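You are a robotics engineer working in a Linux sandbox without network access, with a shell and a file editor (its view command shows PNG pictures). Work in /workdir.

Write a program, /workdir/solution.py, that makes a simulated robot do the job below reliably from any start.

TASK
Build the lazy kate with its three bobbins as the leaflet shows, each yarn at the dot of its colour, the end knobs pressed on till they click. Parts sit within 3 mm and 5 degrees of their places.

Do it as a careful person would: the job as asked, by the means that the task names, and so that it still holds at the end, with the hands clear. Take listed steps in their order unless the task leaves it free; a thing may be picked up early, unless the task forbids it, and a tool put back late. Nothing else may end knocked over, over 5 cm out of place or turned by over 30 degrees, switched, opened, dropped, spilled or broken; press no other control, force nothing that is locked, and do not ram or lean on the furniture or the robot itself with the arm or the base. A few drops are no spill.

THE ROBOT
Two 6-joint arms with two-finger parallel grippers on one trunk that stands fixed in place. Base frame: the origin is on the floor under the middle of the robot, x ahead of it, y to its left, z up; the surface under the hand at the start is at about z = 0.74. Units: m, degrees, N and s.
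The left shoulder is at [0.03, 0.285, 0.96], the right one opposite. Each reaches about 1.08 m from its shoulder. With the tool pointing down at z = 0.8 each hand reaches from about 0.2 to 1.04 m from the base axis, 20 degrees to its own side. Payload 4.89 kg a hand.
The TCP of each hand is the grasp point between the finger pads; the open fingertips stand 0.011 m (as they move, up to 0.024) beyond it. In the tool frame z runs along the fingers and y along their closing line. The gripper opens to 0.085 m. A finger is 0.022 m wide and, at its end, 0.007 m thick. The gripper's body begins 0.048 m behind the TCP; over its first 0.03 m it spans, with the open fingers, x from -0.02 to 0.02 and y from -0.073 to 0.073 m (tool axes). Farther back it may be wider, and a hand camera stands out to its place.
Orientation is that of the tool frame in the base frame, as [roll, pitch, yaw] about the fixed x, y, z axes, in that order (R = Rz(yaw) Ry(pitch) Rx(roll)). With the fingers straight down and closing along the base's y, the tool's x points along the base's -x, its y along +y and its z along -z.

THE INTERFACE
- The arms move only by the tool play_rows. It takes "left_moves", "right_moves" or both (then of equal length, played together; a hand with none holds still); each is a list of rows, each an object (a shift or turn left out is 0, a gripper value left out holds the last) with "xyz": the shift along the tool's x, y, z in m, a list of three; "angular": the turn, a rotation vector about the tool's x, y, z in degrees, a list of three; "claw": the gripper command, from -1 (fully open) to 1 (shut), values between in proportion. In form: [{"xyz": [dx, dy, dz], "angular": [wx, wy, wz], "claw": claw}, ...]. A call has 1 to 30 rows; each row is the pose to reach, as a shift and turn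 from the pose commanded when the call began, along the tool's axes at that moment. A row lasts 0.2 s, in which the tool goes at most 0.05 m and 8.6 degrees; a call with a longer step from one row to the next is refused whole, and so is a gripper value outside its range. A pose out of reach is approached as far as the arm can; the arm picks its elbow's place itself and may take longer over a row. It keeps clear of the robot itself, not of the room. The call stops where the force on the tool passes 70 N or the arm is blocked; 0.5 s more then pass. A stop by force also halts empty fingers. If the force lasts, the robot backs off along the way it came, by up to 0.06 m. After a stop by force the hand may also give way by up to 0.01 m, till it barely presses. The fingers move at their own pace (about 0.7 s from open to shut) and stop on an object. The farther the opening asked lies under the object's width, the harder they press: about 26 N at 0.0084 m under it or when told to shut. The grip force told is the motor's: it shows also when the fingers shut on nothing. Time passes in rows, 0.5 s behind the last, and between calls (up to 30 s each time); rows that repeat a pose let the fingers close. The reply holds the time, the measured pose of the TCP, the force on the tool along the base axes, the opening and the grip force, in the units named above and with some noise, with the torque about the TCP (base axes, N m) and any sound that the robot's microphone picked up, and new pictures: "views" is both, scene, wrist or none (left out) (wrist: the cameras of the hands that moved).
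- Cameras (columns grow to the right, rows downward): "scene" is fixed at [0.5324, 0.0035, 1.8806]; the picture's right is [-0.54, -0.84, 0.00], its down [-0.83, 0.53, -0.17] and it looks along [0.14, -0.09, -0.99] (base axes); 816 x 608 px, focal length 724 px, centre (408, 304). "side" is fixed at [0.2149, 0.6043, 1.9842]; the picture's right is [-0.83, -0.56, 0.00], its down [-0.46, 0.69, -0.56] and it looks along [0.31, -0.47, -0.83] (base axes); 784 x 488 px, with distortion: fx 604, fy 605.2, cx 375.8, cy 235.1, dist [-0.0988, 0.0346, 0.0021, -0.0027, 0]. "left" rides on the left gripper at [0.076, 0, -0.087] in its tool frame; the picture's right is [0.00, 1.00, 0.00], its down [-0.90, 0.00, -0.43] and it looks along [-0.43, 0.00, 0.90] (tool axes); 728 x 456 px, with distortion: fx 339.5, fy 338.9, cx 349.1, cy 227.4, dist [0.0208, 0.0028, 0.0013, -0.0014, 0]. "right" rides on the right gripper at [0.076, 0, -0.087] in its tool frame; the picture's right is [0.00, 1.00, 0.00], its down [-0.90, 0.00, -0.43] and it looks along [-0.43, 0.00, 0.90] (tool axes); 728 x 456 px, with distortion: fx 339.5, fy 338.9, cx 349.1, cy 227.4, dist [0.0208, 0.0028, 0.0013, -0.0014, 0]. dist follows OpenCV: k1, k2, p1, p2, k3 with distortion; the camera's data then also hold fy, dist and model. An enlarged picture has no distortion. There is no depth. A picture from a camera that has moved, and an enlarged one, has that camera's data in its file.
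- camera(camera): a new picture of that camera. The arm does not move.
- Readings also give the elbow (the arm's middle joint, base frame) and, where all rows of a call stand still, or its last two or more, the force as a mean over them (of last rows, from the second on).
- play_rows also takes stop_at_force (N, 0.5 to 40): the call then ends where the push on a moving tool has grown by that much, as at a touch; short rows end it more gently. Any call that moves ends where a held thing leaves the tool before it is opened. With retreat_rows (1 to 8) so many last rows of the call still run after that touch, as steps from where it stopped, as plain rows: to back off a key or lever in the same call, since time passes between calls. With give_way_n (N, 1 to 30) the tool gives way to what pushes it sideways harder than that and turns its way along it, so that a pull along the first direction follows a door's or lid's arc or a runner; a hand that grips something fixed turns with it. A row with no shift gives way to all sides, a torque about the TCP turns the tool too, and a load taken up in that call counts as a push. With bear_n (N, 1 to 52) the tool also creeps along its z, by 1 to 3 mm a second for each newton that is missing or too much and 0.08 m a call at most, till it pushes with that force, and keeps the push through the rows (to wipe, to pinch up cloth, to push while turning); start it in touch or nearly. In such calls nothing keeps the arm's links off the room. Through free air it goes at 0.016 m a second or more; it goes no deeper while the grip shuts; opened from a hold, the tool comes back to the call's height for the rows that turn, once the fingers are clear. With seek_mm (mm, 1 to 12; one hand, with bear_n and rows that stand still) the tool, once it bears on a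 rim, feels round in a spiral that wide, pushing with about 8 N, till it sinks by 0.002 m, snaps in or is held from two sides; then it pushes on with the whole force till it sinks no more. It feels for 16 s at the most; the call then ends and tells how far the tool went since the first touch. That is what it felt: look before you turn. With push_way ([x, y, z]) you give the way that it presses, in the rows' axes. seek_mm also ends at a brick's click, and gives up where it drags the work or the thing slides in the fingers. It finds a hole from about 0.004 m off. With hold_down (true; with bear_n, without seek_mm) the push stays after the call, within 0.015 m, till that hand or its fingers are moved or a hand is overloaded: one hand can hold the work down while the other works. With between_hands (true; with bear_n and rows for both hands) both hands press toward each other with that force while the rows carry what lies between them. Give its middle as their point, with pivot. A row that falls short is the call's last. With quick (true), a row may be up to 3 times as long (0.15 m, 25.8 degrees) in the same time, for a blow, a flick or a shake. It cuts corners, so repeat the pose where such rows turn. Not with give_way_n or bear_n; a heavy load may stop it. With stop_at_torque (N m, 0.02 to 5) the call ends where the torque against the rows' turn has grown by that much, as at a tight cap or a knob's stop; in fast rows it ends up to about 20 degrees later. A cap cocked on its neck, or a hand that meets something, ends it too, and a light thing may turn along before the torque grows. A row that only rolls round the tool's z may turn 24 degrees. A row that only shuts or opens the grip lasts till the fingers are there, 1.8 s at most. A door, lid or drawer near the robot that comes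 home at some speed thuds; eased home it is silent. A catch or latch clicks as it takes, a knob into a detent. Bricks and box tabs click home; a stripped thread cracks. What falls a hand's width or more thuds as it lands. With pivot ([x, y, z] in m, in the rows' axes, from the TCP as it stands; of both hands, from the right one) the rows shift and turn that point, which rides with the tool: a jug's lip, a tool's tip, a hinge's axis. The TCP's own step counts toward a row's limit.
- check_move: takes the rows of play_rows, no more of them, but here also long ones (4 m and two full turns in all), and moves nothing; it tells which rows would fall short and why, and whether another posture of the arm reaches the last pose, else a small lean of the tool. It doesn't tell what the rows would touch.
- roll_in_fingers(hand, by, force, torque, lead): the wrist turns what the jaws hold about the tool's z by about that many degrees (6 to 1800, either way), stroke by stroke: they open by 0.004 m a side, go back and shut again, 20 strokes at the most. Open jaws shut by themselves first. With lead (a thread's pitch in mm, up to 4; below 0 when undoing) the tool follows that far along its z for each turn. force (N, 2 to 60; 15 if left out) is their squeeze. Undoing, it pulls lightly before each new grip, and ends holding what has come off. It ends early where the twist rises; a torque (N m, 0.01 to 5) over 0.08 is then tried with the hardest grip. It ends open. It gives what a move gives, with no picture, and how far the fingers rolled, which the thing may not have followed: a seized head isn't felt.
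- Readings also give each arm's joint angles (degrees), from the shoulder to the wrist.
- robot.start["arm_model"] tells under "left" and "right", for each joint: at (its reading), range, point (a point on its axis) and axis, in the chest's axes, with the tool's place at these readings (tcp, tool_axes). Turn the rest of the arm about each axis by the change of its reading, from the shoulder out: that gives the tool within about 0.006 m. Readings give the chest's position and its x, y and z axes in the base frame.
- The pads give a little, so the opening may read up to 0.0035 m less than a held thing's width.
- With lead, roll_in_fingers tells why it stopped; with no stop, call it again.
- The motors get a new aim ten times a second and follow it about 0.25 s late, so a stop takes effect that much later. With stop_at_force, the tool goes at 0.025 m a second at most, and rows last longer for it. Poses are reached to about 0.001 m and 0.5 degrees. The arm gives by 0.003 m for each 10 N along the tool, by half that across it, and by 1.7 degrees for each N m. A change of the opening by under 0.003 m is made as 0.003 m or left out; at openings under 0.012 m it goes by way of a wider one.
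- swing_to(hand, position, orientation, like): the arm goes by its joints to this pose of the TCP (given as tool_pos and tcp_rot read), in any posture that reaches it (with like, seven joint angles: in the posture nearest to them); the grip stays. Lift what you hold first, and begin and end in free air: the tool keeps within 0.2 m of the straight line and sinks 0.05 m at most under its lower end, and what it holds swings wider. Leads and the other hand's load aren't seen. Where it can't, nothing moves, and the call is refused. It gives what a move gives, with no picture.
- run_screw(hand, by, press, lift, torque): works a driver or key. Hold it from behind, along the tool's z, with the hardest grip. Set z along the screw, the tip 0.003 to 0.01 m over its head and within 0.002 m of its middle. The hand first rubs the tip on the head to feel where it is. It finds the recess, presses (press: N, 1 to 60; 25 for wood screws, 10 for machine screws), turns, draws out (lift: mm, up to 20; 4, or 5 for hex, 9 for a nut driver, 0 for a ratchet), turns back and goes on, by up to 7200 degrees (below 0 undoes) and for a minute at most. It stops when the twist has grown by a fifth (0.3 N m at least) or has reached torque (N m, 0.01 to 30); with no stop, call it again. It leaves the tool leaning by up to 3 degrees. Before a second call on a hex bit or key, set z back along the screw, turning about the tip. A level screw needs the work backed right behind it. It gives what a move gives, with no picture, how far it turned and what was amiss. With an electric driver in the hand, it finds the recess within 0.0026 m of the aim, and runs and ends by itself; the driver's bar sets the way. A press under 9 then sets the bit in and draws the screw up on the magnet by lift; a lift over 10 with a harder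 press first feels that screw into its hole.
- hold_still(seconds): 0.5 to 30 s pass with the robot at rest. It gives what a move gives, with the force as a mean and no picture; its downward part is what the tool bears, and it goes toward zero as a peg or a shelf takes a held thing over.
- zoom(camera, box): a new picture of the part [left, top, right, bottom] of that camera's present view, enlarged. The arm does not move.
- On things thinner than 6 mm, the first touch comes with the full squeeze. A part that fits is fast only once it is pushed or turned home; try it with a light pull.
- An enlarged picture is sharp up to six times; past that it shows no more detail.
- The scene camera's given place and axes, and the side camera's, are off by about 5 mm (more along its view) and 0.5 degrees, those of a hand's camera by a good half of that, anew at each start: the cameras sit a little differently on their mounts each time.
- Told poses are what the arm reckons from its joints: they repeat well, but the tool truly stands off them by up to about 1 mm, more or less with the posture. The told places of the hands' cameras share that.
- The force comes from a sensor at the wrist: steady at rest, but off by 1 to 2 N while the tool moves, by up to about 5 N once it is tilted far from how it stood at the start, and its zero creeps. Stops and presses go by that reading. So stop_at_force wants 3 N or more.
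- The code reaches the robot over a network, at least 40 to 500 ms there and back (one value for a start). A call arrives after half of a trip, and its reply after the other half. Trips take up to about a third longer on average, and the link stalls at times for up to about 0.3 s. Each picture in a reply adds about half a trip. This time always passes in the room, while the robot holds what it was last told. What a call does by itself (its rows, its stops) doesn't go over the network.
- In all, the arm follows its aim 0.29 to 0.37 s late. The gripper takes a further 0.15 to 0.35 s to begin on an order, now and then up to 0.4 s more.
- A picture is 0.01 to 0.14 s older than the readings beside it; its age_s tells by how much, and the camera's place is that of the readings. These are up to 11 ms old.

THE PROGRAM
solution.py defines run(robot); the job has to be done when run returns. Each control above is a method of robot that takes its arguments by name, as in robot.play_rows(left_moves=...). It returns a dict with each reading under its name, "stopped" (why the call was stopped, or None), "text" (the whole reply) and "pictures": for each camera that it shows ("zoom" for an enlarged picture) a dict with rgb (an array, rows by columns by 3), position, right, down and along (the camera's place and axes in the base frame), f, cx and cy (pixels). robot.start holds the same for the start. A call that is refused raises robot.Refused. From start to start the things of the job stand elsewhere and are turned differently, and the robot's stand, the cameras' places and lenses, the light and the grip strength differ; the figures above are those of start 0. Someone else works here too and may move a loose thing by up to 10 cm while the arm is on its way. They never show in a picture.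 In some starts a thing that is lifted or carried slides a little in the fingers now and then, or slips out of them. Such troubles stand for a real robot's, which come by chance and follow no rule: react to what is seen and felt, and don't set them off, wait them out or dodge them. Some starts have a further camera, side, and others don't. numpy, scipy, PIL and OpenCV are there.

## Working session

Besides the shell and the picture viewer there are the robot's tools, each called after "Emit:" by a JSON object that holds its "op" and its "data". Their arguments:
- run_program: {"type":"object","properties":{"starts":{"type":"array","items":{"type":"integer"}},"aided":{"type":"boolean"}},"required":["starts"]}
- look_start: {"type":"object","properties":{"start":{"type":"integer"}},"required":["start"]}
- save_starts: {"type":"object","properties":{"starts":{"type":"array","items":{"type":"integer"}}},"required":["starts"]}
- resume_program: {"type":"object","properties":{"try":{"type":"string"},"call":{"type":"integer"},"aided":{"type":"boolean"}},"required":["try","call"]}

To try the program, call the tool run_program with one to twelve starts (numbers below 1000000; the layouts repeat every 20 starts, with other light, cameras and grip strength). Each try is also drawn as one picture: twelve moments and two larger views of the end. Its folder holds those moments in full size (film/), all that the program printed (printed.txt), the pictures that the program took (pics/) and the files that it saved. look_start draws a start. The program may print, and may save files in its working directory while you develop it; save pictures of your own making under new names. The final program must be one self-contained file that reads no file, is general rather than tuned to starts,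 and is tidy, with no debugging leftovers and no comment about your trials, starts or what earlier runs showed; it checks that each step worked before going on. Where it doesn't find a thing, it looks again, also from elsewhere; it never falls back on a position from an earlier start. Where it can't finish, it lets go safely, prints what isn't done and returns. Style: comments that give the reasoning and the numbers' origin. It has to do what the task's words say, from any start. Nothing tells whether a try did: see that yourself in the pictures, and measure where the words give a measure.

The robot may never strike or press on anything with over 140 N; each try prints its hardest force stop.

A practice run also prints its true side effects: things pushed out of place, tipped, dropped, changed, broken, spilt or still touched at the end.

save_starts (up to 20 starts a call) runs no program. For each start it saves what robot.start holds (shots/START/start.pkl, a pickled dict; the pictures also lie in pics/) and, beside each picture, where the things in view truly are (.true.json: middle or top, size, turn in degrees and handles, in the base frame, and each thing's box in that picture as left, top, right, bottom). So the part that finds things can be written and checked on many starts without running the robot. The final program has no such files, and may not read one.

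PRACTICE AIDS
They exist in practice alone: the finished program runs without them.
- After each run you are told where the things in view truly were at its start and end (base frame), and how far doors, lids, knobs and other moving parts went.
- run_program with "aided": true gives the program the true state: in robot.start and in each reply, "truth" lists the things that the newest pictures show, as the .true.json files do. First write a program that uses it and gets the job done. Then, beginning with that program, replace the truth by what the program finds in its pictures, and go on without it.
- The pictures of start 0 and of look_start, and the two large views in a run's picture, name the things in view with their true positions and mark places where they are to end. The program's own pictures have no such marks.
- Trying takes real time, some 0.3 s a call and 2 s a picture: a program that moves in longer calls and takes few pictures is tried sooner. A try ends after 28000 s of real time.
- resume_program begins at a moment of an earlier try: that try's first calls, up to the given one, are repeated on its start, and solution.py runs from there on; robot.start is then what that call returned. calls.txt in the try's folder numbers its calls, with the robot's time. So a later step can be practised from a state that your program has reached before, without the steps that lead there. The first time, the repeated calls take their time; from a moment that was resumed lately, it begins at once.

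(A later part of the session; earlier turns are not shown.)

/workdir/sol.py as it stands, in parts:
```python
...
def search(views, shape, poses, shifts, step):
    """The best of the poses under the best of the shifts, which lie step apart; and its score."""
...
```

```bash
cd /workdir && sed -n 291,530p src/f_job.py; cat src/z_log.py; cat build.py; cat lk.py; cat t_mock.py
```

```text
        high = hand.within_reach(hand.aim.raised(max(50 * MM, self.safe_level(hand, hand.aim) - hand.aim.p[2])))
        hand.move(hand.aim, hand.aim.raised(24 * MM), high, step=[FAST, 12 * MM, FAST], opening=opening)

    def put_down(self, hand, place):
        """Stand the load on a free spot; or, if the grip does not allow that, lay it where a better grip can be had."""
        load, table = hand.load, self.table
        turns = [load.upright(yaw) if load.tilt < 55 else turn(UP, yaw - heading(-hand.aim.R[:, 0])) @ hand.aim.R for yaw in (0, 45, -45, 90, -90)]
        for spot, R in itertools.product(table.free_spots([0.68, 0.3 * hand.outward]), turns):
            floor = table.floors(spot, 0)[0]
            thing = Thing(load.name, resting(load.shape, R @ load.pose.R, spot, floor))
            others = [other for other in table.things() if other.hull[:, 2].max() > floor + 2 * MM]
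            if table.floors(spot, 8 * MM + np.abs(thing.hull - spot)[:, :2].max()) != [floor] or min(other.distance(thing.hull).min() for other in others) < 18 * MM:
                continue
            tool = thing.pose * load.pose.inverse()
            if clearance(tool, opening_for(load), others) > 8 * MM and self.options(hand, thing, place)[0][0] < (8 if load.tilt < 55 else 2) and hand.reaches(tool):
                self.travel(hand, tool.raised(15 * MM))
                hand.move(tool.raised(-8 * MM), step=2.5 * MM, stop_at_force=4)
                self.release(hand)
                table.loose.append(thing)
                return
        raise Setback(f"there is no room to put the {load.name} down")

    # Putting together

    def gauge(self, hand):
        """Measure how the load sits in the fingers, since it may have slid or tipped between the pads."""
        held, closing = hand.carried(), hand.pose.R[:, 1]
        shape = held.shape.squashed(1, hand.opening / held.shape.width, 1) if held.kind == "washer" else held.shape
        view = hand.look(held.hull, 18 * MM, at_load=True)
        # A shift along the line of sight changes the picture least, and so is tried in five times longer steps.
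        sight = unit(held.middle - view.camera.p)
        ways = [np.cross(sight, closing), closing, 5 * sight]

        def fitted(pose, spans, odds):
            pose, score = fit([view], shape, [pose], grid(np.array(spans) * MM, 0.4 * MM, ways), 0.4 * MM, [1.5 * MM] * 3 + [1.5] * 3)
            return pose, score * odds

        slid = fitted(held.pose, [15, 1.2, 2.8], 0.9)
        fits = [fitted(held.pose, [2, 1.6, 0], 1), slid]
        middle = Pose(slid[0](held.shape.middle))
        for ticks in (-4, -3, -2, -1, 1, 2, 3, 4):      # a tick moves its rim by 2 mm
            by = ticks * min(0.075, 2 * MM / np.linalg.norm(held.shape.half[::2]))
            tipped = middle.nudged(np.r_[0, 0, 0, closing * by]) * middle.inverse() * slid[0]
            tipped, _ = search([view], shape, [tipped], grid(np.array([6, 0, 2]) * MM, 0.8 * MM, ways), 0.8 * MM)
            fits.append(fitted(tipped, [1.2, 0.4, 1.2], 0.86))
        pose, score = max(fits, key=lambda found: found[1])
        if score < SEEN:
            raise Setback(f"the {held.name} is not seen clearly in the fingers")
        hand.load = Load(held.name, hand.pose.inverse() * pose)

    def gauge_rod(self, hand):
        """A polished rod mirrors what is round it, and only its head shows well. That gives the line of
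        sight on which the head lies; a touch of the foot can tell the rest."""
        held = hand.carried()
        view = hand.look(held.pose.p, 24 * MM, at_load=True)
        shifts = grid(np.array([1.8, 22]) * MM, 0.25 * MM, [hand.pose.R[:, 1], held.pose.axis])
        pose, score = fit([view], ROD_HEAD, [held.pose], shifts, 0.25 * MM, [0.2 * MM] * 3 + [0] * 3)
        if score > 1.5 * SEEN:
            hand.load = Load("rod", hand.pose.inverse() * pose)

    def bare_length(self, place):
        """How much of the rod still shows."""
        return TOPS["rod"] - max([0] + [pose.p[2] for (name, at), pose in self.table.built.items()
                                        if name != "rod" and (at == place or name == "bar")])

    def stance(self, hand, load, place):
        """Where to hold a load so that the camera sees both it and its place: (overreach, yaw, tool pose).

        A rod waits 55 mm over its hole; the rest 30 mm over the rod's tip and 35 mm aside."""
        base, stances = self.table.base, []
        for yaw in [half_turn(heading(base.R[:, 0]))] if load.kind == "bar" else (0, 30, -30, 60, -60, 90, -90):
            over = load.over(base(PLACES[place] + (55 * MM if load.kind == "rod" else TOPS["rod"] + 30 * MM) * UP), yaw)
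            inward = np.copysign(1, turn(UP, yaw)[:, 1] @ (hand.shoulder - base.p))
            aside = {"rod": [0, 0, 0], "bar": [20, 48 * inward, 0]}.get(load.kind, [35, 0, 0])
            waiting = over.shifted(turn(UP, yaw) @ aside * MM)
            stances.append((max(hand.overreach(over), hand.overreach(waiting)), yaw, waiting))
        return min(stances, key=lambda stance: stance[0])

    def sight_tip(self, hand, place):
        """Measure a rod's tip, and take the base to stand right under it."""
        known, length = self.table.base * Pose(PLACES[place] + TOPS["rod"] * UP), min(self.bare_length(place), 45 * MM)
        view = hand.look([known.p, known(-length * UP)], 14 * MM)
        tip, score = fit([view], rod_top(length), [known], grid(5 * MM, 0.4 * MM), 0.4 * MM, [2 * MM, 2 * MM, 0.3 * MM, 0.5, 0.5, 0])
        if score < SEEN:
            raise Setback("a rod's tip is not where it should be")
        self.table.base = self.table.base.shifted((tip.p - known.p) * [1, 1, 0])
        return tip.p

    def lower(self, hand, entry, depth, within):
        """Feel the load down from the pose where it enters, by depth at the most. Returns how far it sank."""
        hand.move(entry.raised(22 * MM), entry.raised(12 * MM), step=[FAST, 10 * MM])
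        hand.line_up(entry, hand.load.foot, within)
        start = hand.aim.raised(entry.p[2] - hand.pose.p[2])
        hand.move(start.raised(2 * MM), start.raised(-min(6 * MM, depth)), start.raised(-depth),
                  step=[4 * MM, 1.6 * MM, 5 * MM if depth > 40 * MM else 2.5 * MM], stop_at_force=7)
        return entry.p[2] - hand.pose.p[2]

    def plant(self, hand, place, yaw, probe):
        """Stand a rod in its hole. Returns whether it went in."""
        self.gauge_rod(hand)
        self.sight_base(hand, self.table.base(PLACES[place]), 75 * MM)
        load, hole = hand.load, self.table.base(PLACES[place]) + turn(UP, yaw)[:, 0] * probe * 3 * MM
        sunk = self.lower(hand, load.over(hole, yaw), HOLE_DEPTH + 17 * MM, 0.6 * MM)
        if sunk < HOLE_DEPTH - 6 * MM:
            # The foot has met the base's top, which shows where on its line of sight the head truly is.
            sight = load.pose.p - CAMERA_AT
            hand.load = Load("rod", load.pose.shifted(sight * np.clip(sunk, -9 * MM, 9 * MM) / (sight @ load.pose.axis)))
        return hand.load is load

    def thread(self, hand, place, yaw, probe):
        """Lead a part down its rod as far as the hand has room. Returns whether it went on."""
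        self.gauge(hand)
        load, tip = hand.load, self.sight_tip(hand, place)
        if load.kind == "bar":      # it has to meet all three tips, so the one under the camera sets place and heading
            end = min((0, 2), key=lambda end: self.table.base(PLACES[end]) @ turn(UP, yaw)[:, 0])
            near = self.sight_tip(hand, end)
            way = unit((tip - near) * [1, 1, 0])
            tip = near + way * PLACES[2, 0]
            yaw += half_turn(heading(way) - heading(load.upright(yaw) @ load.pose.R[:, 0]))
        # How far off its bore still finds the tip, whose flat end has a radius of 1.8 mm.
        play = (1.3 if load.kind in ("bar", "knob") else 3) * MM
        entry, depth = load.over(tip + turn(UP, yaw)[:, 0] * probe * play, yaw), self.bare_length(place) + MM
        while depth > 5 * MM and clearance(entry.raised(-depth), opening_for(load), self.table.kate()) < 2.5 * MM:
            depth -= 2 * MM
        needed = min(depth - 3 * MM, (8 if load.kind == "knob" else 20) * MM)       # a knob meets its catch 11 mm down
        return self.lower(hand, entry, depth, 0.3 * play) > needed

    def insert(self, hand, place):
        """After two misses the aim is varied between the pads, the way in which the camera judges worst."""
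        for probe in (0, 0, 1, -1, 2, -2):
            _, yaw, waiting = self.stance(hand, hand.load, place)
            self.travel(hand, hand.within_reach(waiting))
            if (self.plant if hand.load.kind == "rod" else self.thread)(hand, place, yaw, probe):
                return
        if hand.load.kind != "rod":
            self.put_down(hand, place)
        raise Setback("a part did not go in")

    def confirm(self, hand, name, place, yaws):
        """Whether the part is seen at its place and height: from where the hand is (None), or from a side."""
        thing = Thing(name, self.table.base * Pose(PLACES[place] + TOPS[name.split()[-1]] * UP))
        shape = rod_top(TOPS["rod"]) if name == "rod" else thing.shape
        for yaw in yaws:
            if yaw is not None or name == "bar":
                above = thing.pose.p * [1, 1, 0] + (self.table.level + SAFE_HEIGHT + 75 * MM) * UP
                self.travel(hand, hand.within_reach(Pose(above, pointing_down(yaw or 0))), opening=FULL_OPEN)
            view = hand.look(thing.pose(shape.hull), 12 * MM)
            pose, score = fit([view], shape, [thing.pose], grid(np.array([1.6, 1.6, 4]) * MM, 0.8 * MM, np.eye(3)), 0.8 * MM, [MM, MM, 2 * MM, 1, 1, 1])
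            if score > SEEN and np.all(abs(pose.p - thing.pose.p) < np.array([3, 3, 4.5]) * MM):
                self.table.add(thing, place)
                return True
        return False

    def add(self, name, place):
        # A part that was let go or lost over its place may have ended there after all.
        if self.aimed_at == (name, place) and not self.holder():
            self.aimed_at = None
            if self.confirm(self.nearest(self.table.base.p), name, place, (0, 60)):
                return
        hand = self.holder() or self.pick(name, place)
        for _ in range(2):      # a part that lay on its side is stood up, after being moved if need be
            if hand.load.tilt > 38:
                self.put_down(hand, place)
                hand = self.pick(name, place)
        self.aimed_at = name, place
        self.insert(hand, place)
        self.release(hand)
        if not self.confirm(hand, name, place, (None, 0, 60, -60)):
            raise Setback(f"the {name} is not seen in its place")

    def press(self, place):
        """The pads would slide along a knob before it clicks, so the shut fingertips push on its top."""
        top = self.table.base(PLACES[place] + TOPS["knob"] * UP)
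        hand = self.nearest(top)
        for lean in (0, -15, -30):      # leaning back, the arm reaches farther, and pushes with the fingertips' edge
            R = pointing_down(heading(top - hand.shoulder), lean)
            tool = Pose(top - R @ [11 * MM if lean else 0, 0, tip_reach(0)], R)
            if not hand.overreach(tool.raised(25 * MM)):
                break
        hand.clicks = 0
        self.travel(hand, tool.raised(8 * MM), opening=0)
        for force in (34, 40):      # push fits take 30 N at the most
            # The arm gives 3 mm for each 10 N, so the rows have to lead well past the knob's top.
            hand.move(tool.raised(-35 * MM), step=1.5 * MM, stop_at_force=force)
            hand.move(tool.raised(25 * MM))
            if hand.clicks:
                self.clicked.add(place)
                return

    def persist(self, step, *arguments):
        for attempt in range(ATTEMPTS):
            try:
                if attempt and step != self.prepare:
                    self.look_round(attempt)
                return step(*arguments)
            except (Setback, self.robot.Refused) as setback:
                print("Setback:", setback)
        raise Setback(f"{ATTEMPTS} attempts failed")

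    def parts(self, kind):
        return [(f"{self.yarns[place]} core" if kind == "core" else kind, place) for place in ([1] if kind == "bar" else range(3))]

    def build(self):
        self.persist(self.prepare)
        for kind in TOPS:
            # A lying part goes last, when the others have left room to stand it up.
            for name, place in sorted(self.parts(kind), key=lambda part: any(thing.lies for thing in self.table.loose if thing.name == part[0])):
                self.persist(self.add, name, place)
                if kind == "knob":
                    self.persist(self.press, place)

    def undone(self):
        if not self.yarns:
            return ["the whole build"]
        return ([f"{name} at the {self.yarns[place]} dot" for kind in TOPS for name, place in self.parts(kind) if (name, place) not in self.table.built]
                + [f"click at the {self.yarns[place]} dot" for place in range(3) if place not in self.clicked])

    def withdraw(self, hand):
        """Set down what the hand still holds, and take it clear."""
        for step in (lambda: hand.load and self.put_down(hand, 1), lambda: self.park(hand)):
            try:
                step()
            except (Setback, self.robot.Refused) as setback:
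                print("Setback:", setback)


def run(robot):
    job = Job(robot)
    try:
        job.build()
    except Setback as setback:
        print("Giving up:", setback)
    for hand in job.hands:
        job.withdraw(hand)
    print("Not done: " + ", ".join(job.undone()) if job.undone() else "The lazy kate is built.")
import sys,time,traceback
np.set_printoptions(precision=4,suppress=True,linewidth=200)
_F=open('log.txt','w')
def LOG(*a): print(*a,file=_F,flush=True)
_move=Hand.move
def move(h,*t,**o):
    try: return _move(h,*t,**o)
    finally:
        r=h.reply;extra=[l for l in r['text'].split('\n') if not l.startswith(('left','right','chest','time'))]
        LOG('  ',h.side[0],r['time'],sys._getframe(1).f_code.co_name,np.round(t[-1].p,4),'e',np.round((h.pose.p-t[-1].p)*1000,1),np.degrees(t[-1].offset_to(h.pose)[3:]).round(1),'F',r[h.side+'_force'],'w',h.opening,{k:v for k,v in o.items() if k!='step'} or '',[e[:160] for e in extra] or '')
Hand.move=move
_fit=fit
def fit(views,shape,poses,shifts,step,doubt):
    t0=time.process_time();poses=list(poses);p,s=_fit(views,shape,poses,shifts,step,doubt);g=poses[len(poses)//2]
    if sys._getframe(1).f_code.co_name!='fitted' or sys._getframe(1).f_locals['odds']>0.88: LOG('    fit',sys._getframe(1).f_code.co_name,f'{s:.2f}',p.p,'d',((p.p-g.p)*1000).round(1),'lean',np.degrees(p.axis[:2]).round(1),f'n{len(poses)} {time.process_time()-t0:.1f}s')
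    return p,s
def _wrap(name,after=None):
    f=getattr(Job,name)
    def g(self,*a):
        if not after: LOG('==',name,[x for x in a if isinstance(x,(str,int))])
        try: r=f(self,*a)
        except Setback as e: LOG('!!',name,e);raise
        if after: LOG('   ',name,after(self,r,*a))
        return r
    setattr(Job,name,g)
def _things(s,*a): return ' | '.join(f"{t.name} {t.middle.round(3)} {t.score:.2f}{' L' if t.lies else ''}" for t in s.table.things())
for n in('add','press','put_down'):_wrap(n)
_wrap('prepare',lambda s,r:(s.yarns,s.table.level,_things(s)));_wrap('look_round',lambda s,r,a:_things(s))
_wrap('calibrate',lambda s,r,h:(h.mount.p*1000,Rotation.from_matrix(h.mount.R).as_rotvec(degrees=True),s.table.base.p,heading(s.table.base.R[:,0])))
_wrap('options',lambda s,r,h,t,p:f'{h.side} yaw {heading(-r[0][2].R[:,0]):.0f} lean {angle_between(r[0][2].axis,-UP):.0f} rating {r[0][0]:.1f} gap {r[0][1]*1000:.1f}')
_wrap('gauge',lambda s,r,h:f'{(h.load.pose.p*1000).round(1)} {np.degrees(h.load.pose.axis[:2]).round(1)} yaw {heading(h.load.pose.R[:,0]):.1f}')
_wrap('gauge_rod',lambda s,r,h:f'{(h.load.pose.p*1000).round(1)}')
_wrap('pick',lambda s,h,n,p:f'{(h.load.pose.p*1000).round(1)} {np.degrees(h.load.pose.axis[:2]).round(1)}')
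_wrap('lower',lambda s,r,h,e,d,*a:f'depth {(e.p[2]-h.pose.p[2])*1000:.1f} of {d*1000:.1f} off {((e(h.load.foot)-h.pose(h.load.foot))[:2]*1000).round(1)}')
import pickle
_LOOKS=[]
_look=Hand.look
class _Spy:
    def __init__(s,r): s._r=r;s.truth=None;s.n=0
    def __getattr__(s,k):
        v=getattr(s._r,k)
        if k in('start','Refused') or not callable(v): return v
        def f(**a):
            s.n+=1;r=v(**a)
            if k in('zoom','camera'): s.truth=r.get('truth');s.pic={q:w for q,w in list(r['pictures'].values())[0].items() if q!='rgb'}
            return r
        return f
def look(h,*a,**k):
    v=_look(h,*a,**k);who=sys._getframe(1).f_code.co_name
    _LOOKS.append(dict(who=who,n=h.robot.n,side=h.side,pose=(h.pose.p,h.pose.R),opening=h.opening,mount=(h.mount.p,h.mount.R),pic=h.robot.pic,truth=h.robot.truth,load=h.load and (h.load.name,h.load.pose.p,h.load.pose.R)))
    LOG('    look',who,'call',h.robot.n)
    T=h.robot.truth
    if T and who.startswith('gauge'):
        T=T['things'] if isinstance(T,dict) else T;m=h.carried().middle
        for t in T:
            if np.linalg.norm(np.array(t['centre'])-m)<0.04: LOG('    TRUTH',t['name'],'d',((np.array(t['centre'])-m)@h.pose.R*1000).round(1),'tilt',t.get('tilt'))
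    return v
Hand.look=look
_run=run
def run(robot):
    try: _run(_Spy(robot))
    except Exception: LOG(traceback.format_exc());raise
    finally: pickle.dump(_LOOKS,open('looks.pkl','wb'))
ATTEMPTS=4
import glob,sys
skip=sys.argv[1:] 
src=''.join(open(f).read() for f in sorted(glob.glob('/workdir/src/[a-y]_*.py')))
open('/workdir/sol.py','w').write(src)
if len(sys.argv)>1: open('/workdir/solution.py','w').write(src+''.join('\n\n'+open(f).read() for f in sys.argv[1:] if f!='final'))
from sol import *
from dv import loadpic,draw
from mont import mont
import pickle,re,glob,json,sys,time
np.set_printoptions(precision=2,suppress=True,linewidth=200)
def looks(pat,who=None):
    for run in sorted(glob.glob('/workdir/runs/'+pat)):
        L=pickle.load(open(run+'/looks.pkl','rb'))
        fs=[(f,json.load(open(f))) for f in sorted(glob.glob(run+'/pics/*.json')) if not f.endswith('true.json')]
        for l in L:
            if who and l['who'] not in who: continue
            p=l['pic'];f=next((f for f,d in fs if np.allclose(d['position'],p['position'],atol=6e-5) and abs(d['cx']-p['cx'])<0.06 and abs(d['f']-p['f'])<0.06),None)
            if f is None: continue
            l['file']=f.replace('.json','.png');l['run']=run[-3:];l['T']=Pose(*l['pose']);T=l['truth'] or [];l['truth']=T['things'] if isinstance(T,dict) else T
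            l['L']=l['load'] and Load(l['load'][0],Pose(*l['load'][1:]))
            yield l
def view(l,first=1):
    v=View(loadpic(l['file']),Pose(*l['mount']));v.blockers=[(b,l['T']*at) for b,at in gripper(round(l['opening']/MM))[0][first:]]
    if l['L'] and l['who']!='gauge': v.blockers.append((l['L'].shape,l['T']*l['L'].pose))
    return v
def near(l,p,r=0.04):
    c=[t for t in l['truth'] if np.linalg.norm(np.array(t['centre'])-p)<r]
    return min(c,key=lambda t:np.linalg.norm(np.array(t['centre'])-p)) if c else None
from dv import *
import sys,os
os.makedirs('/tmp/mock',exist_ok=True)
src=open('sol.py').read();S=int(sys.argv[1])
start=pickle.load(open(f'shots/{S}/start.pkl','rb'));scene=loadpic(sorted(glob.glob(f'runs/004_start{S}/pics/*_scene.png'))[-1]);tr=truth(S)
exec(src)
class Robot:
    class Refused(Exception):pass
    def __init__(s):
        s.start=start;s.r={k:v for k,v in start.items() if k!='pictures'};s.r['text']='heard: snap';s.r['stopped']=None;s.t=0
    def play_rows(s,**k):
        side='left' if 'left_moves' in k else 'right';rows=k[side+'_moves'];assert 0<len(rows)<=30
        P=Pose(s.r[side+'_tool_pos'],Rotation.from_euler('xyz',s.r[side+'_tcp_rot'],degrees=True).as_matrix());last=P
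        for r in rows:
            Q=P*Pose(r['xyz'],Rotation.from_rotvec(r['angular'],degrees=True).as_matrix());d=last.offset_to(Q);assert np.linalg.norm(d[:3])<=.05 and np.degrees(np.linalg.norm(d[3:]))<=8.6;last=Q
            w_=Q([0,0,-.242])-[.06,.42*(1 if side=='left' else -1),.96];s.far=max(getattr(s,'far',0),np.linalg.norm(w_))
            if np.linalg.norm(w_)>.906: LOG('FAR',round(np.linalg.norm(w_),3))
            if 'claw' in r:
                w=(1-r['claw'])/2*.085;s.r[side+'_width']=w if w>0 else max(0,s.r[side+'_width']-SPARE)
        s.t+=len(rows)*.2+1;s.r['time']=round(s.t,1)
        s.r[side+'_tool_pos']=Q.p;s.r[side+'_tcp_rot']=Rotation.from_matrix(Q.R).as_euler('xyz',degrees=True);return dict(s.r)
    def check_move(s,**k): return {'text':'ok'}
    def camera(s,camera): return {'pictures':{camera:scene if camera=='scene' else start['pictures'][camera]}}
    def zoom(s,camera,box): return {'pictures':{'zoom':start['pictures'][camera]}}
real=fit
def fit(views,shape,poses,shifts,step,doubt):
    poses=list(poses)
    if views[0].size[0]==scene['rgb'].shape[1] and views[0].camera.p[2]>1.5: return real(views,shape,poses,shifts,step,doubt)
    return poses[len(poses)//2],0.6
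def cal(s,h):
    t=[t for t in tr if 'base' in t['name']][0];Q=turn(UP,t['yaw']);s.table.base=Pose(np.r_[t['centre'][:2],0.772]+Q@[0,0.006,0],Q)
    v=View(scene);p,_=real([v],BASE,[s.table.base],grid(.024,.002),.002,[.01,.01,.015,.5,.5,1]);v.camera=s.table.base*p.inverse()*v.camera
    return [v]
Job.calibrate=cal
Job.locate=lambda s,v,t,span:t
os.chdir('/tmp/mock');exec(open('/workdir/src/z_log.py').read().replace("'log.txt'",f"'log{S}.txt'"))
R=Robot();run(R);print(S,R.t,R.far,time.process_time())
```

```bash
cd /workdir && for s in 112 119; do echo "### $s"; awk '/== add \[.bar/{f=1} /== add \[.knob/{f=0} f' runs/011_start$s/log.txt | grep -v options | cut -c1-210 | head -70; done; grep -B8 '!!' runs/011_start115/log.txt | cut -c1-220 | head -40
```

```text
### 112
== add ['bar', 1]
   r 462.8 fly [ 0.33 -0.55  1.12] e [-0.4  0.6  0. ] [-0.2  0.1  0.1] F [0.7, 1.1, -0.8] w 0.0689 {'opening': None} 
   l 465.9 fly [0.608  0.3517 0.9546] e [ 1.1  0.5 -0.3] [0.3 0.3 0. ] F [-1.0, 0.3, 0.2] w 0.0376 {'opening': np.float64(0.038000000000000006)} 
    look pick call 282
    fit locate 0.77 [0.6451 0.3491 0.7807] d [-10.2   0.7  27.8] lean [ 0.4 -0. ] n34 0.5s
   l 468.6 hover_over [0.6092 0.3516 0.8152] e [0.8 1.  0.9] [ 0. -0. -0.] F [-0.8, 0.0, 0.2] w 0.0376  
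    look pick call 285
    fit locate 0.70 [0.6452 0.3488 0.7804] d [-11.3   0.6  27.5] lean [ 0.4 -0. ] n34 0.2s
   l 472.0 pick [0.6093 0.3513 0.7939] e [-0.  -0.5  0.3] [ 0.  -0.  -0.1] F [-0.1, 0.2, 0.5] w 0.0376 {'stop_at_force': 8} 
   l 473.8 pick [0.6093 0.3511 0.794 ] e [-0.  -0.4  0.4] [ 0.  -0.  -0.1] F [-0.1, -0.2, 0.3] w 0.026 {'opening': 0} 
    pick [-36.   0.  14.] [-0.  0.]
   l 478.1 fly [0.6151 0.0073 0.9599] e [ 0.8 -0.8 -0.2] [ 0.1 -0.2 -0. ] F [-0.7, 0.2, -0.1] w 0.026 {'opening': None} 
    look gauge call 290
    fit fitted 0.66 [ 0.6491 -0.0073  0.9452] d [ 0.3  0.8 -0.5] lean [ 0.6 -0.5] n1 0.1s
    fit fitted 0.66 [ 0.6491 -0.0073  0.9452] d [ 0.3  0.8 -0.5] lean [ 0.6 -0.5] n1 0.0s
    gauge [-35.9   0.9  14.6] [-0.8 -0.1] yaw 179.5
    look sight_tip call 291
    fit sight_tip 0.40 [ 0.611  -0.0429  0.9039] d [0.8 0.1 0. ] lean [ 0.1 -0.1] n1 0.0s
    look sight_tip call 292
    fit sight_tip 0.52 [ 0.5253 -0.0057  0.9039] d [ 1.1 -1.4 -0. ] lean [ 0.3 -0. ] n1 0.0s
   l 481.0 lower [ 0.5791 -0.0297  0.9419] e [ 0.2 -0.1  0.3] [-0.1  0.1  0. ] F [-0.4, -0.2, 0.2] w 0.026  
   l 484.5 lower [ 0.5792 -0.0297  0.9008] e [ 0.4  0.3 19.6] [-0.3 -0.6  0. ] F [-0.9, -0.1, 0.2] w 0.026 {'stop_at_force': 7} ["stopped in row 14 (left hand): the force on the tool changed by as much as was a
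    lower depth 9.5 of 29.0 off [-0.7 -0.1]
   l 486.9 fly [0.6166 0.0053 0.96  ] e [0.7 0.4 2.3] [ 0.8  1.  -0. ] F [0.1, 0.1, 4.4] w 0.026 {'opening': None} 
    look gauge call 296
    fit fitted 0.63 [ 0.65   -0.0087  0.9492] d [-0.4 -0.7  1.8] lean [ 0.2 -0.5] n1 0.1s
    fit fitted 0.66 [ 0.6501 -0.0088  0.949 ] d [-0.2 -0.8  1.5] lean [-0.4 -0.2] n1 0.0s
    gauge [-36.    0.1  13.1] [ 0.7 -0.1] yaw 179.7
    look sight_tip call 297
    fit sight_tip 0.40 [ 0.611  -0.0431  0.9039] d [-1.2  1.2 -0. ] lean [-0.1  0.1] n1 0.0s
    look sight_tip call 298
    fit sight_tip 0.08 [ 0.5207 -0.0042  0.9039] d [-3.5  0.2  0. ] lean [ 0. -0.] n1 0.0s
!! add a rod's tip is not where it should be
   l 491.5 fly [0.62 0.45 1.08] e [ 0.  -0.5 -0.3] [-0.   0.2  0.1] F [-0.1, -0.6, -1.1] w 0.026 {'opening': None} ['heard: thud']
    look_round base [ 0.609 -0.049  0.757] 1.00 | rod [ 0.524 -0.004  0.828] 1.00 | rod [ 0.611 -0.043  0.828] 1.00 | rod [ 0.698 -0.082  0.828] 1.00 | washer [ 0.524 -0.004  0.777] 1.00 | washer [ 0.611 -0.043
== add ['bar', 1]
   l 495.7 fly [0.616  0.0071 0.9594] e [-0.6  0.2 -0.6] [-0.1 -0.   0.2] F [-0.2, -0.3, 0.1] w 0.026 {'opening': None} 
    look gauge call 302
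    fit fitted 0.66 [ 0.6482 -0.0068  0.9456] d [0.  0.4 0.3] lean [-0.1  0.2] n1 0.1s
    fit fitted 0.66 [ 0.6482 -0.0068  0.9456] d [0.  0.4 0.3] lean [-0.1  0.2] n1 0.0s
    gauge [-35.9   0.4  12.8] [ 0.8 -0.1] yaw 179.7
    look sight_tip call 303
    fit sight_tip 0.41 [ 0.6111 -0.0428  0.9039] d [0.1 0.3 0. ] lean [ 0.2 -0.2] n1 0.0s
    look sight_tip call 304
    fit sight_tip 0.06 [ 0.5207 -0.0026  0.9039] d [-3.6  1.6  0. ] lean [ 0. -0.] n1 0.0s
!! add a rod's tip is not where it should be
   l 500.2 fly [0.62 0.45 1.08] e [0.4 0.1 0.1] [ 0.  -0.   0.1] F [-0.3, -0.8, -0.6] w 0.026 {'opening': None} 
   l 504.3 fly [ 0.6165 -0.0306  1.1315] e [-0.6 -0.9 -0.9] [-0.   0.2 -0.4] F [-0.2, 0.1, -0.6] w 0.026 {'opening': None} 
    look sight_base call 308
    fit sight_base 0.53 [ 0.6109 -0.0435  0.7729] d [-0.2 -0.7  0. ] lean [0. 0.] n3 0.0s
    look_round base [ 0.608 -0.049  0.757] 1.00 | rod [ 0.524 -0.005  0.828] 1.00 | rod [ 0.611 -0.043  0.828] 1.00 | rod [ 0.698 -0.082  0.828] 1.00 | washer [ 0.524 -0.005  0.777] 1.00 | washer [ 0.611 -0.043
== add ['bar', 1]
   l 508.3 fly [0.6159 0.0064 0.9592] e [-0.5 -0.1 -0.4] [0.4 0.1 0. ] F [0.0, -0.3, -0.6] w 0.026 {'opening': None} 
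    look gauge call 310
    fit fitted 0.65 [ 0.6483 -0.008   0.9452] d [ 0.1 -0.3 -0.1] lean [ 0.1 -0.4] n1 0.1s
    fit fitted 0.65 [ 0.6483 -0.008   0.9452] d [ 0.1 -0.3 -0.1] lean [ 0.1 -0.4] n1 0.0s
    gauge [-36.1   0.2  12.9] [ 0.7 -0.1] yaw 179.7
    look sight_tip call 311
    fit sight_tip 0.41 [ 0.6108 -0.0431  0.9039] d [-0.1  0.4  0. ] lean [ 0.2 -0.2] n1 0.0s
    look sight_tip call 312
    fit sight_tip 0.05 [ 0.5252 -0.      0.9039] d [1.2 4.6 0. ] lean [-0. -0.] n1 0.0s
!! add a rod's tip is not where it should be
   l 512.8 fly [0.62 0.45 1.08] e [-0.2  1.1 -0.4] [-0.1  0.1  0. ] F [-0.3, -0.8, -0.4] w 0.026 {'opening': None} 
    look_round base [ 0.608 -0.049  0.757] 1.00 | rod [ 0.524 -0.005  0.828] 1.00 | rod [ 0.611 -0.043  0.828] 1.00 | rod [ 0.698 -0.082  0.828] 1.00 | washer [ 0.524 -0.005  0.777] 1.00 | washer [ 0.611 -0.043
== add ['bar', 1]
   l 517.0 fly [0.6156 0.0071 0.9593] e [ 0.1  0.1 -0.1] [-0.   0.1  0. ] F [-0.3, -0.3, -0.1] w 0.026 {'opening': None} 
    look gauge call 316
    fit fitted 0.66 [ 0.6483 -0.007   0.9455] d [-0.2  0.3 -0.3] lean [-0.  0.] n1 0.1s
    fit fitted 0.66 [ 0.6483 -0.007   0.9455] d [-0.2  0.3 -0.3] lean [-0.  0.] n1 0.0s
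    gauge [-35.8   0.3  13.2] [ 0.8 -0.2] yaw 179.7
### 119
== add ['bar', 1]
   r 472.9 fly [ 0.33 -0.55  1.12] e [ 1.  -0.4 -0.6] [-0.1 -0.1 -0.1] F [0.5, 0.3, -0.1] w 0.068 {'opening': None} 
   l 476.1 fly [0.6316 0.3161 0.9534] e [ 0.7  0.9 -1.2] [-0.   0.1 -0. ] F [0.0, -0.3, -0.4] w 0.038 {'opening': np.float64(0.038000000000000006)} 
    look pick call 277
    fit locate 0.79 [0.6691 0.3159 0.7795] d [-10.7  -2.2  27.8] lean [0.3 0. ] n34 0.4s
   l 479.0 hover_over [0.6332 0.3142 0.814 ] e [ 0.3  0.7 -1.3] [-0.  -0.   0.1] F [-0.2, -0.5, -0.5] w 0.038  
    look pick call 280
    fit locate 0.68 [0.669  0.316  0.7794] d [-12.5  -0.2  27.8] lean [ 0.2 -0. ] n34 0.2s
   l 481.5 pick [0.633  0.3143 0.793 ] e [ 0.2  0.4 -0.5] [-0.  -0.   0.1] F [-0.2, -0.5, -0.1] w 0.038 {'stop_at_force': 8} 
   l 483.6 pick [0.6331 0.3145 0.7928] e [ 0.1  0.2 -0.3] [-0. -0.  0.] F [0.1, -0.1, 0.0] w 0.026 {'opening': 0} 
    pick [-35.8  -0.   13.1] [0. 0.]
   l 487.8 fly [ 0.6782 -0.0299  0.9577] e [ 0.7 -0.4 -0.5] [-0.   0.3  0. ] F [-0.5, -0.6, -0.7] w 0.026 {'opening': None} 
    look gauge call 285
    fit fitted 0.68 [ 0.7062 -0.0519  0.9439] d [-0.4  1.  -0.1] lean [ 0.8 -0.4] n1 0.1s
    fit fitted 0.68 [ 0.7062 -0.0519  0.9439] d [-0.4  1.  -0.1] lean [ 0.8 -0.4] n1 0.0s
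    gauge [-34.9   0.5  13.1] [-0.7 -0. ] yaw 180.0
    look sight_tip call 286
    fit sight_tip 0.36 [ 0.6602 -0.0759  0.9027] d [ 0.2  1.2 -0. ] lean [ 0.  -0.1] n1 0.0s
    look sight_tip call 287
    fit sight_tip 0.46 [ 0.5877 -0.0158  0.9026] d [ 1.  -0.  -0.1] lean [0.1 0.3] n1 0.0s
   l 491.0 lower [ 0.6335 -0.0544  0.9393] e [ 0.5  0.  -0.2] [ 0.1 -0.1  0. ] F [-0.7, -0.4, -0.9] w 0.026  
   l 492.2 line_up [ 0.6334 -0.0545  0.9372] e [ 0.8  0.2 -0.3] [ 0.1 -0.1  0.1] F [-0.2, -0.4, -0.8] w 0.026  
   l 493.4 line_up [ 0.6332 -0.0545  0.9351] e [-0.2  0.1  0.5] [ 0.1 -0.1  0.1] F [-0.1, -0.2, -0.5] w 0.026  
   l 494.7 line_up [ 0.6335 -0.0545  0.9333] e [-0.   0.1 -0.3] [ 0.1 -0.1  0.1] F [-0.3, -0.5, -1.1] w 0.026  
   l 497.8 lower [ 0.6335 -0.0545  0.8985] e [-0.2  0.3 19.8] [-0.5 -0.3  0. ] F [-0.6, -0.4, -0.3] w 0.026 {'stop_at_force': 7} ["stopped in row 12 (left hand): the force on the tool changed by as much as was 
    lower depth 9.0 of 29.0 off [ 0.1 -0.1]
   l 500.2 fly [ 0.6796 -0.0296  0.9574] e [ 0.9 -0.4 -0.6] [0.4 0.2 0. ] F [-0.4, -0.5, -0.7] w 0.026 {'opening': None} 
    look gauge call 294
    fit fitted 0.59 [ 0.7072 -0.052   0.9457] d [-0.7 -0.4  1.9] lean [-0.4 -0.1] n1 0.1s
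    fit fitted 0.64 [ 0.7077 -0.0524  0.9452] d [-0.3 -0.8  1.3] lean [-1.3  0.8] n1 0.0s
    gauge [-35.2  -0.2  11.8] [ 1.2 -0.1] yaw 179.8
    look sight_tip call 295
    fit sight_tip 0.36 [ 0.6603 -0.0764  0.9027] d [-1.  -0.5 -0. ] lean [ 0.  -0.1] n1 0.0s
    look sight_tip call 296
    fit sight_tip 0.48 [ 0.5876 -0.0168  0.9026] d [ 1.  -0.5 -0.1] lean [0.1 0.2] n1 0.0s
   l 503.4 lower [ 0.6344 -0.0546  0.9392] e [-0.7 -0.5  0.3] [ 0.   0.1 -0.1] F [0.1, -0.4, -1.1] w 0.026  
   l 504.6 line_up [ 0.6346 -0.0545  0.9373] e [ 0.1 -0.2 -0.1] [ 0.   0.1 -0.1] F [-0.3, -0.2, -0.9] w 0.026  
   l 509.5 lower [ 0.6346 -0.0546  0.8982] e [-0.  -0.1  4.2] [ 0.3  0.4 -0.1] F [-0.5, -0.6, -0.2] w 0.026 {'stop_at_force': 7} ["stopped in row 19 (left hand): the force on the tool changed by as much as was 
    lower depth 24.8 of 29.0 off [-0.  0.]
   l 511.9 release [ 0.6346 -0.0547  0.9534] e [-0.4  0.   0.1] [-0.1 -0.2  0. ] F [0.0, -0.3, -1.0] w 0.038 {'opening': np.float64(0.038000000000000006)} 
   l 514.0 fly [ 0.6612 -0.0769  1.0047] e [0.2 1.  0.2] [-0.3 -0.1  0.2] F [-0.4, 0.0, -0.8] w 0.0853 {'opening': 0.085} 
    look confirm call 302
    fit confirm 0.38 [ 0.6611 -0.0771  0.8882] d [-0.1 -0.2 -1.5] lean [-0.2  0.1] n1 0.0s
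```

```bash
cd /workdir && cat runs/011_start115/printed.txt; awk '{ if (match($0,/ e \[[^]]*\] \[[^]]*\]/)) print NR": "$0 }' runs/011_start115/log.txt | python3 -c "
import sys,re
for l in sys.stdin:
    m=re.search(r' e \[([^]]*)\] \[([^]]*)\]',l);a=[float(x) for x in m[1].split()];b=[float(x) for x in m[2].split()]
    if (max(map(abs,a))>3 or max(map(abs,b))>1.5) and 'stop_at' not in l: print(l[:250].strip())
"; cat runs/011_start112/printed.txt; grep -n "stopped in row" runs/011_start112/calls.txt | head -3; sed -n 285,297p runs/011_start112/calls.txt | cut -c1-200
```

```text
Setback: the left arm did not arrive: None
The lazy kate is built.
606:    l 576.2 fly [0.33 0.55 1.12] e [-1.1 -2.8  4.7] [ 0.1  0.3 -0.1] F [0.2, -0.8, -0.2] w 0.0 {'opening': None}
Setback: the blue core is not where it was
Setback: a rod's tip is not where it should be
Setback: a rod's tip is not where it should be
Setback: a rod's tip is not where it should be
Setback: a rod's tip is not where it should be
Giving up: 4 attempts failed
Not done: bar at the yellow dot, knob at the red dot, knob at the yellow dot, knob at the blue dot, click at the red dot, click at the yellow dot, click at the blue dot
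285 468.8 s zoom
286 469.2 s check_move
287 472.0 s play_rows
288 473.8 s play_rows
289 478.1 s play_rows
290 478.3 s zoom
291 478.8 s zoom
292 479.1 s zoom
293 481.0 s play_rows
294 484.5 s play_rows
295 486.9 s play_rows
296 487.1 s zoom
297 487.6 s zoom
```

```bash
cd /workdir && for d in runs/011_start* runs/010_start*; do echo "# $d"; awk '/== add \[.bar/{f=1} /== add \[.knob/{f=0} f' $d/log.txt | grep -E "gauge \[|fit sight_tip|lower depth|pick \[-|!!" | cut -c1-150; done | head -150
```

```text
# runs/011_start112
    pick [-36.   0.  14.] [-0.  0.]
    gauge [-35.9   0.9  14.6] [-0.8 -0.1] yaw 179.5
    fit sight_tip 0.40 [ 0.611  -0.0429  0.9039] d [0.8 0.1 0. ] lean [ 0.1 -0.1] n1 0.0s
    fit sight_tip 0.52 [ 0.5253 -0.0057  0.9039] d [ 1.1 -1.4 -0. ] lean [ 0.3 -0. ] n1 0.0s
    lower depth 9.5 of 29.0 off [-0.7 -0.1]
    gauge [-36.    0.1  13.1] [ 0.7 -0.1] yaw 179.7
    fit sight_tip 0.40 [ 0.611  -0.0431  0.9039] d [-1.2  1.2 -0. ] lean [-0.1  0.1] n1 0.0s
    fit sight_tip 0.08 [ 0.5207 -0.0042  0.9039] d [-3.5  0.2  0. ] lean [ 0. -0.] n1 0.0s
!! add a rod's tip is not where it should be
    gauge [-35.9   0.4  12.8] [ 0.8 -0.1] yaw 179.7
    fit sight_tip 0.41 [ 0.6111 -0.0428  0.9039] d [0.1 0.3 0. ] lean [ 0.2 -0.2] n1 0.0s
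    fit sight_tip 0.06 [ 0.5207 -0.0026  0.9039] d [-3.6  1.6  0. ] lean [ 0. -0.] n1 0.0s
!! add a rod's tip is not where it should be
    gauge [-36.1   0.2  12.9] [ 0.7 -0.1] yaw 179.7
    fit sight_tip 0.41 [ 0.6108 -0.0431  0.9039] d [-0.1  0.4  0. ] lean [ 0.2 -0.2] n1 0.0s
    fit sight_tip 0.05 [ 0.5252 -0.      0.9039] d [1.2 4.6 0. ] lean [-0. -0.] n1 0.0s
!! add a rod's tip is not where it should be
    gauge [-35.8   0.3  13.2] [ 0.8 -0.2] yaw 179.7
    fit sight_tip 0.40 [ 0.6107 -0.0429  0.9039] d [-0.1  0.2  0. ] lean [ 0.2 -0.2] n1 0.0s
    fit sight_tip 0.06 [ 0.524  -0.0083  0.9039] d [ 0.1 -3.9 -0. ] lean [ 0. -0.] n1 0.0s
!! add a rod's tip is not where it should be
# runs/011_start113
    pick [-35.8   0.   13.7] [0.1 0. ]
    gauge [-35.5  -0.   14.1] [-1. -0.] yaw 180.0
    fit sight_tip 0.40 [ 0.6244 -0.0933  0.9024] d [-2.1  1.1  0. ] lean [ 0.2 -0. ] n1 0.0s
    fit sight_tip 0.52 [ 0.5309 -0.1013  0.9023] d [ 1.2 -0.3 -0. ] lean [0.2 0.1] n1 0.0s
    lower depth 24.4 of 29.0 off [0.2 0.2]
# runs/011_start114
    pick [-36.3  -0.   13.1] [0.3 0. ]
    gauge [-36.8   1.1  14. ] [-0.5 -0. ] yaw -179.8
    fit sight_tip 0.38 [0.7132 0.1171 0.9033] d [1.5 0.2 0. ] lean [ 0.3 -0.2] n1 0.0s
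    fit sight_tip 0.52 [0.6209 0.1351 0.9033] d [ 1.  -0.1 -0. ] lean [0.1 0.3] n1 0.0s
    lower depth 25.1 of 29.0 off [-0.5  0.6]
# runs/011_start115
    pick [-35.8  -0.   13.8] [-0.1 -0. ]
    gauge [-35.2   0.1  14.3] [-1.2  0.1] yaw -179.6
    fit sight_tip 0.42 [ 0.716  -0.06    0.9031] d [-0.2  1.  -0.1] lean [-0.3  0.1] n1 0.0s
    fit sight_tip 0.43 [ 0.6431 -0.0004  0.9031] d [ 1.  -0.2 -0. ] lean [-0.2 -0.2] n1 0.0s
    lower depth 25.7 of 29.0 off [-0.3 -0.1]
# runs/011_start116
    pick [-35.8   0.   13.5] [-0.2 -0. ]
    gauge [-36.1  -0.1  14.2] [-1.1 -0. ] yaw -179.9
    fit sight_tip 0.39 [ 0.723 -0.011  0.903] d [-1.4 -1.6 -0. ] lean [-0.1  0.1] n1 0.0s
    fit sight_tip 0.54 [0.6681 0.0664 0.903 ] d [-0.6 -0.5 -0. ] lean [-0.6 -0. ] n1 0.0s
    lower depth 25.6 of 29.0 off [-0.5 -0.2]
# runs/011_start117
    pick [-35.1   0.   13.3] [-0.1  0. ]
    gauge [-35.    0.7  13.9] [-0.9  0. ] yaw 180.0
    fit sight_tip 0.40 [0.7527 0.0153 0.9034] d [0.9 0.9 0. ] lean [ 0.  -0.2] n1 0.0s
    fit sight_tip 0.50 [0.6642 0.0461 0.9034] d [ 1.6  0.4 -0. ] lean [-0.   0.2] n1 0.0s
    lower depth 25.3 of 29.0 off [ 0.  -0.3]
# runs/011_start118
    pick [-34.7   0.   14.3] [-0.3 -0. ]
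    gauge [-35.    1.5  16.7] [-2.7 -0. ] yaw -179.9
    fit sight_tip 0.39 [ 0.6547 -0.0734  0.9026] d [-0.4  0.6 -0. ] lean [-0.3 -0. ] n1 0.0s
    fit sight_tip 0.51 [ 0.5599 -0.0817  0.9026] d [-0.2  0.8 -0. ] lean [ 0. -0.] n1 0.0s
    lower depth 25.6 of 29.0 off [-0.4 -0.4]
# runs/011_start119
    pick [-35.8  -0.   13.1] [0. 0.]
    gauge [-34.9   0.5  13.1] [-0.7 -0. ] yaw 180.0
    fit sight_tip 0.36 [ 0.6602 -0.0759  0.9027] d [ 0.2  1.2 -0. ] lean [ 0.  -0.1] n1 0.0s
    fit sight_tip 0.46 [ 0.5877 -0.0158  0.9026] d [ 1.  -0.  -0.1] lean [0.1 0.3] n1 0.0s
    lower depth 9.0 of 29.0 off [ 0.1 -0.1]
    gauge [-35.2  -0.2  11.8] [ 1.2 -0.1] yaw 179.8
    fit sight_tip 0.36 [ 0.6603 -0.0764  0.9027] d [-1.  -0.5 -0. ] lean [ 0.  -0.1] n1 0.0s
    fit sight_tip 0.48 [ 0.5876 -0.0168  0.9026] d [ 1.  -0.5 -0.1] lean [0.1 0.2] n1 0.0s
    lower depth 24.8 of 29.0 off [-0.  0.]
# runs/011_start120
    pick [-36.3   0.   13.3] [-0.1 -0. ]
    gauge [-36.1   0.8  13.8] [-1.2  0. ] yaw 179.8
    fit sight_tip 0.40 [ 0.6517 -0.0364  0.9024] d [-2.2 -0.   0. ] lean [0.2 0.1] n1 0.0s
    fit sight_tip 0.54 [ 0.5952 -0.1113  0.9024] d [ 0.9  0.8 -0. ] lean [-0.2  0.2] n1 0.0s
    lower depth 25.0 of 29.0 off [-0.7  0.2]
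# runs/011_start121
    pick [-35.5  -0.   13.1] [ 0.1 -0. ]
    gauge [-35.3  -0.5  13.8] [-0.2  0.1] yaw 179.9
    fit sight_tip 0.40 [0.6377 0.0899 0.9034] d [-2.2 -1.7 -0. ] lean [0.1 0. ] n1 0.0s
    fit sight_tip 0.52 [0.5511 0.0537 0.9033] d [ 0.7  1.1 -0. ] lean [-0.1  0.2] n1 0.0s
    lower depth 25.5 of 29.0 off [0.1 0.5]
# runs/011_start126
    pick [-35.9  -0.   13.6] [-0.  0.]
    gauge [-35.5   0.9  14.2] [-0.6  0. ] yaw -179.9
    fit sight_tip 0.38 [0.7427 0.0009 0.9033] d [ 1.9  0.5 -0. ] lean [0.  0.1] n1 0.0s
    fit sight_tip 0.49 [0.65   0.0179 0.9033] d [ 0.8  0.6 -0. ] lean [0.1 0.1] n1 0.0s
    lower depth 25.5 of 29.0 off [ 0.3 -0.1]
# runs/011_start128
    pick [-35.7   0.   13.7] [-0.1  0. ]
    gauge [-36.8  -0.3  18.8] [-5.  -0.1] yaw 179.7
    fit sight_tip 0.42 [ 0.7333 -0.063   0.9027] d [-1.2  0.4 -0. ] lean [-0.   0.3] n1 0.0s
    fit sight_tip 0.54 [0.7059 0.0278 0.9027] d [-0.7 -0.5 -0. ] lean [-0.4 -0.1] n1 0.0s
    lower depth 25.9 of 29.0 off [-0.8 -0.3]
# runs/010_start100
    gauge [ 0.7  0.5 13.4] [0.2 0.1]
    fit sight_tip 0.41 [ 0.6508 -0.0368  0.9025] d [-1.7 -0.6 -0. ] lean [ 0.  -0.1] n1 0.1s
!! lower the bar did not go in
!! add the bar did not go in
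    gauge [ 0.2  0.7 12.9] [-0.9  0. ]
    fit sight_tip 0.43 [ 0.6509 -0.0366  0.9025] d [-0.5 -0.8 -0. ] lean [-0.2 -0.2] n1 0.0s
    lower depth 25.4 of 29.0 off [-0.5 -0.1]
# runs/010_start101
# runs/010_start102
    pick [-0.6  0.  13.5] [-0.1  0. ]
    gauge [-0.4  0.7 13.2] [ 0.3 -0.1]
    fit sight_tip 0.37 [ 0.6597 -0.0505  0.9025] d [-0.4  1.2 -0. ] lean [-0.1  0.1] n1 0.0s
    lower depth 25.1 of 29.0 off [0.1 0.3]
# runs/010_start103
# runs/010_start104
    gauge [ 0.4  0.4 14.1] [0.4 0. ]
    fit sight_tip 0.44 [0.6424 0.041  0.9034] d [-0.5  1.  -0. ] lean [-0.3  0.2] n1 0.0s
    lower depth 25.7 of 29.0 off [-0.9  0.2]
# runs/010_start105
    gauge [ 0.8  1.1 12.9] [ 0.  -0.1]
    fit sight_tip 0.45 [0.6649 0.0369 0.9028] d [-0.2  0.8 -0. ] lean [-0.   0.4] n1 0.0s
    lower depth 25.2 of 29.0 off [0.4 0.2]
# runs/010_start106
    pick [-0.4 -0.  13.7] [-0.  0.]
    gauge [-0.2  0.2 14.6] [ 0.2 -0.1]
    fit sight_tip 0.44 [0.7418 0.0006 0.9018] d [-0.6  1.7 -0. ] lean [-0.4  0.3] n1 0.0s
    lower depth 26.0 of 29.0 off [-0.7  0.3]
# runs/010_start107
    pick [-0.1 -0.  13.6] [-0.1  0. ]
    gauge [ 0.6 -0.  13.1] [-0.2  0. ]
    fit sight_tip 0.45 [ 0.6266 -0.0127  0.9031] d [-0.5  0.3 -0. ] lean [-0.3  0.2] n1 0.1s
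    lower depth 24.8 of 29.0 off [-0.3  0. ]
# runs/010_start108
# runs/010_start109
    gauge [ 0.5 -0.7 14.7] [0.2 0. ]
    fit sight_tip 0.40 [ 0.6717 -0.0361  0.9033] d [ 0.1  1.4 -0. ] lean [ 0.1 -0. ] n1 0.0s
    lower depth 25.9 of 29.0 off [-0.5  0.1]
# runs/010_start110
    pick [-0.1 -0.  13.7] [-0.3 -0. ]
    gauge [ 0.3  0.2 14. ] [-0.5 -0.1]
    fit sight_tip 0.41 [0.6803 0.1011 0.9024] d [ 0.1  1.1 -0. ] lean [ 0.1 -0. ] n1 0.0s
!! lower the bar did not go in
!! add the bar did not go in
!! look_round the base is not where it was
# runs/010_start111
    pick [-0.6 -0.  13.1] [0.1 0. ]
    gauge [-0.3  0.6 13.7] [0.3 0.1]
    fit sight_tip 0.46 [ 0.7119 -0.0935  0.9024] d [-1.  -0.3 -0.1] lean [-0.1  0.3] n1 0.0s
    lower depth 26.0 of 29.0 off [-0.8  0.2]
```

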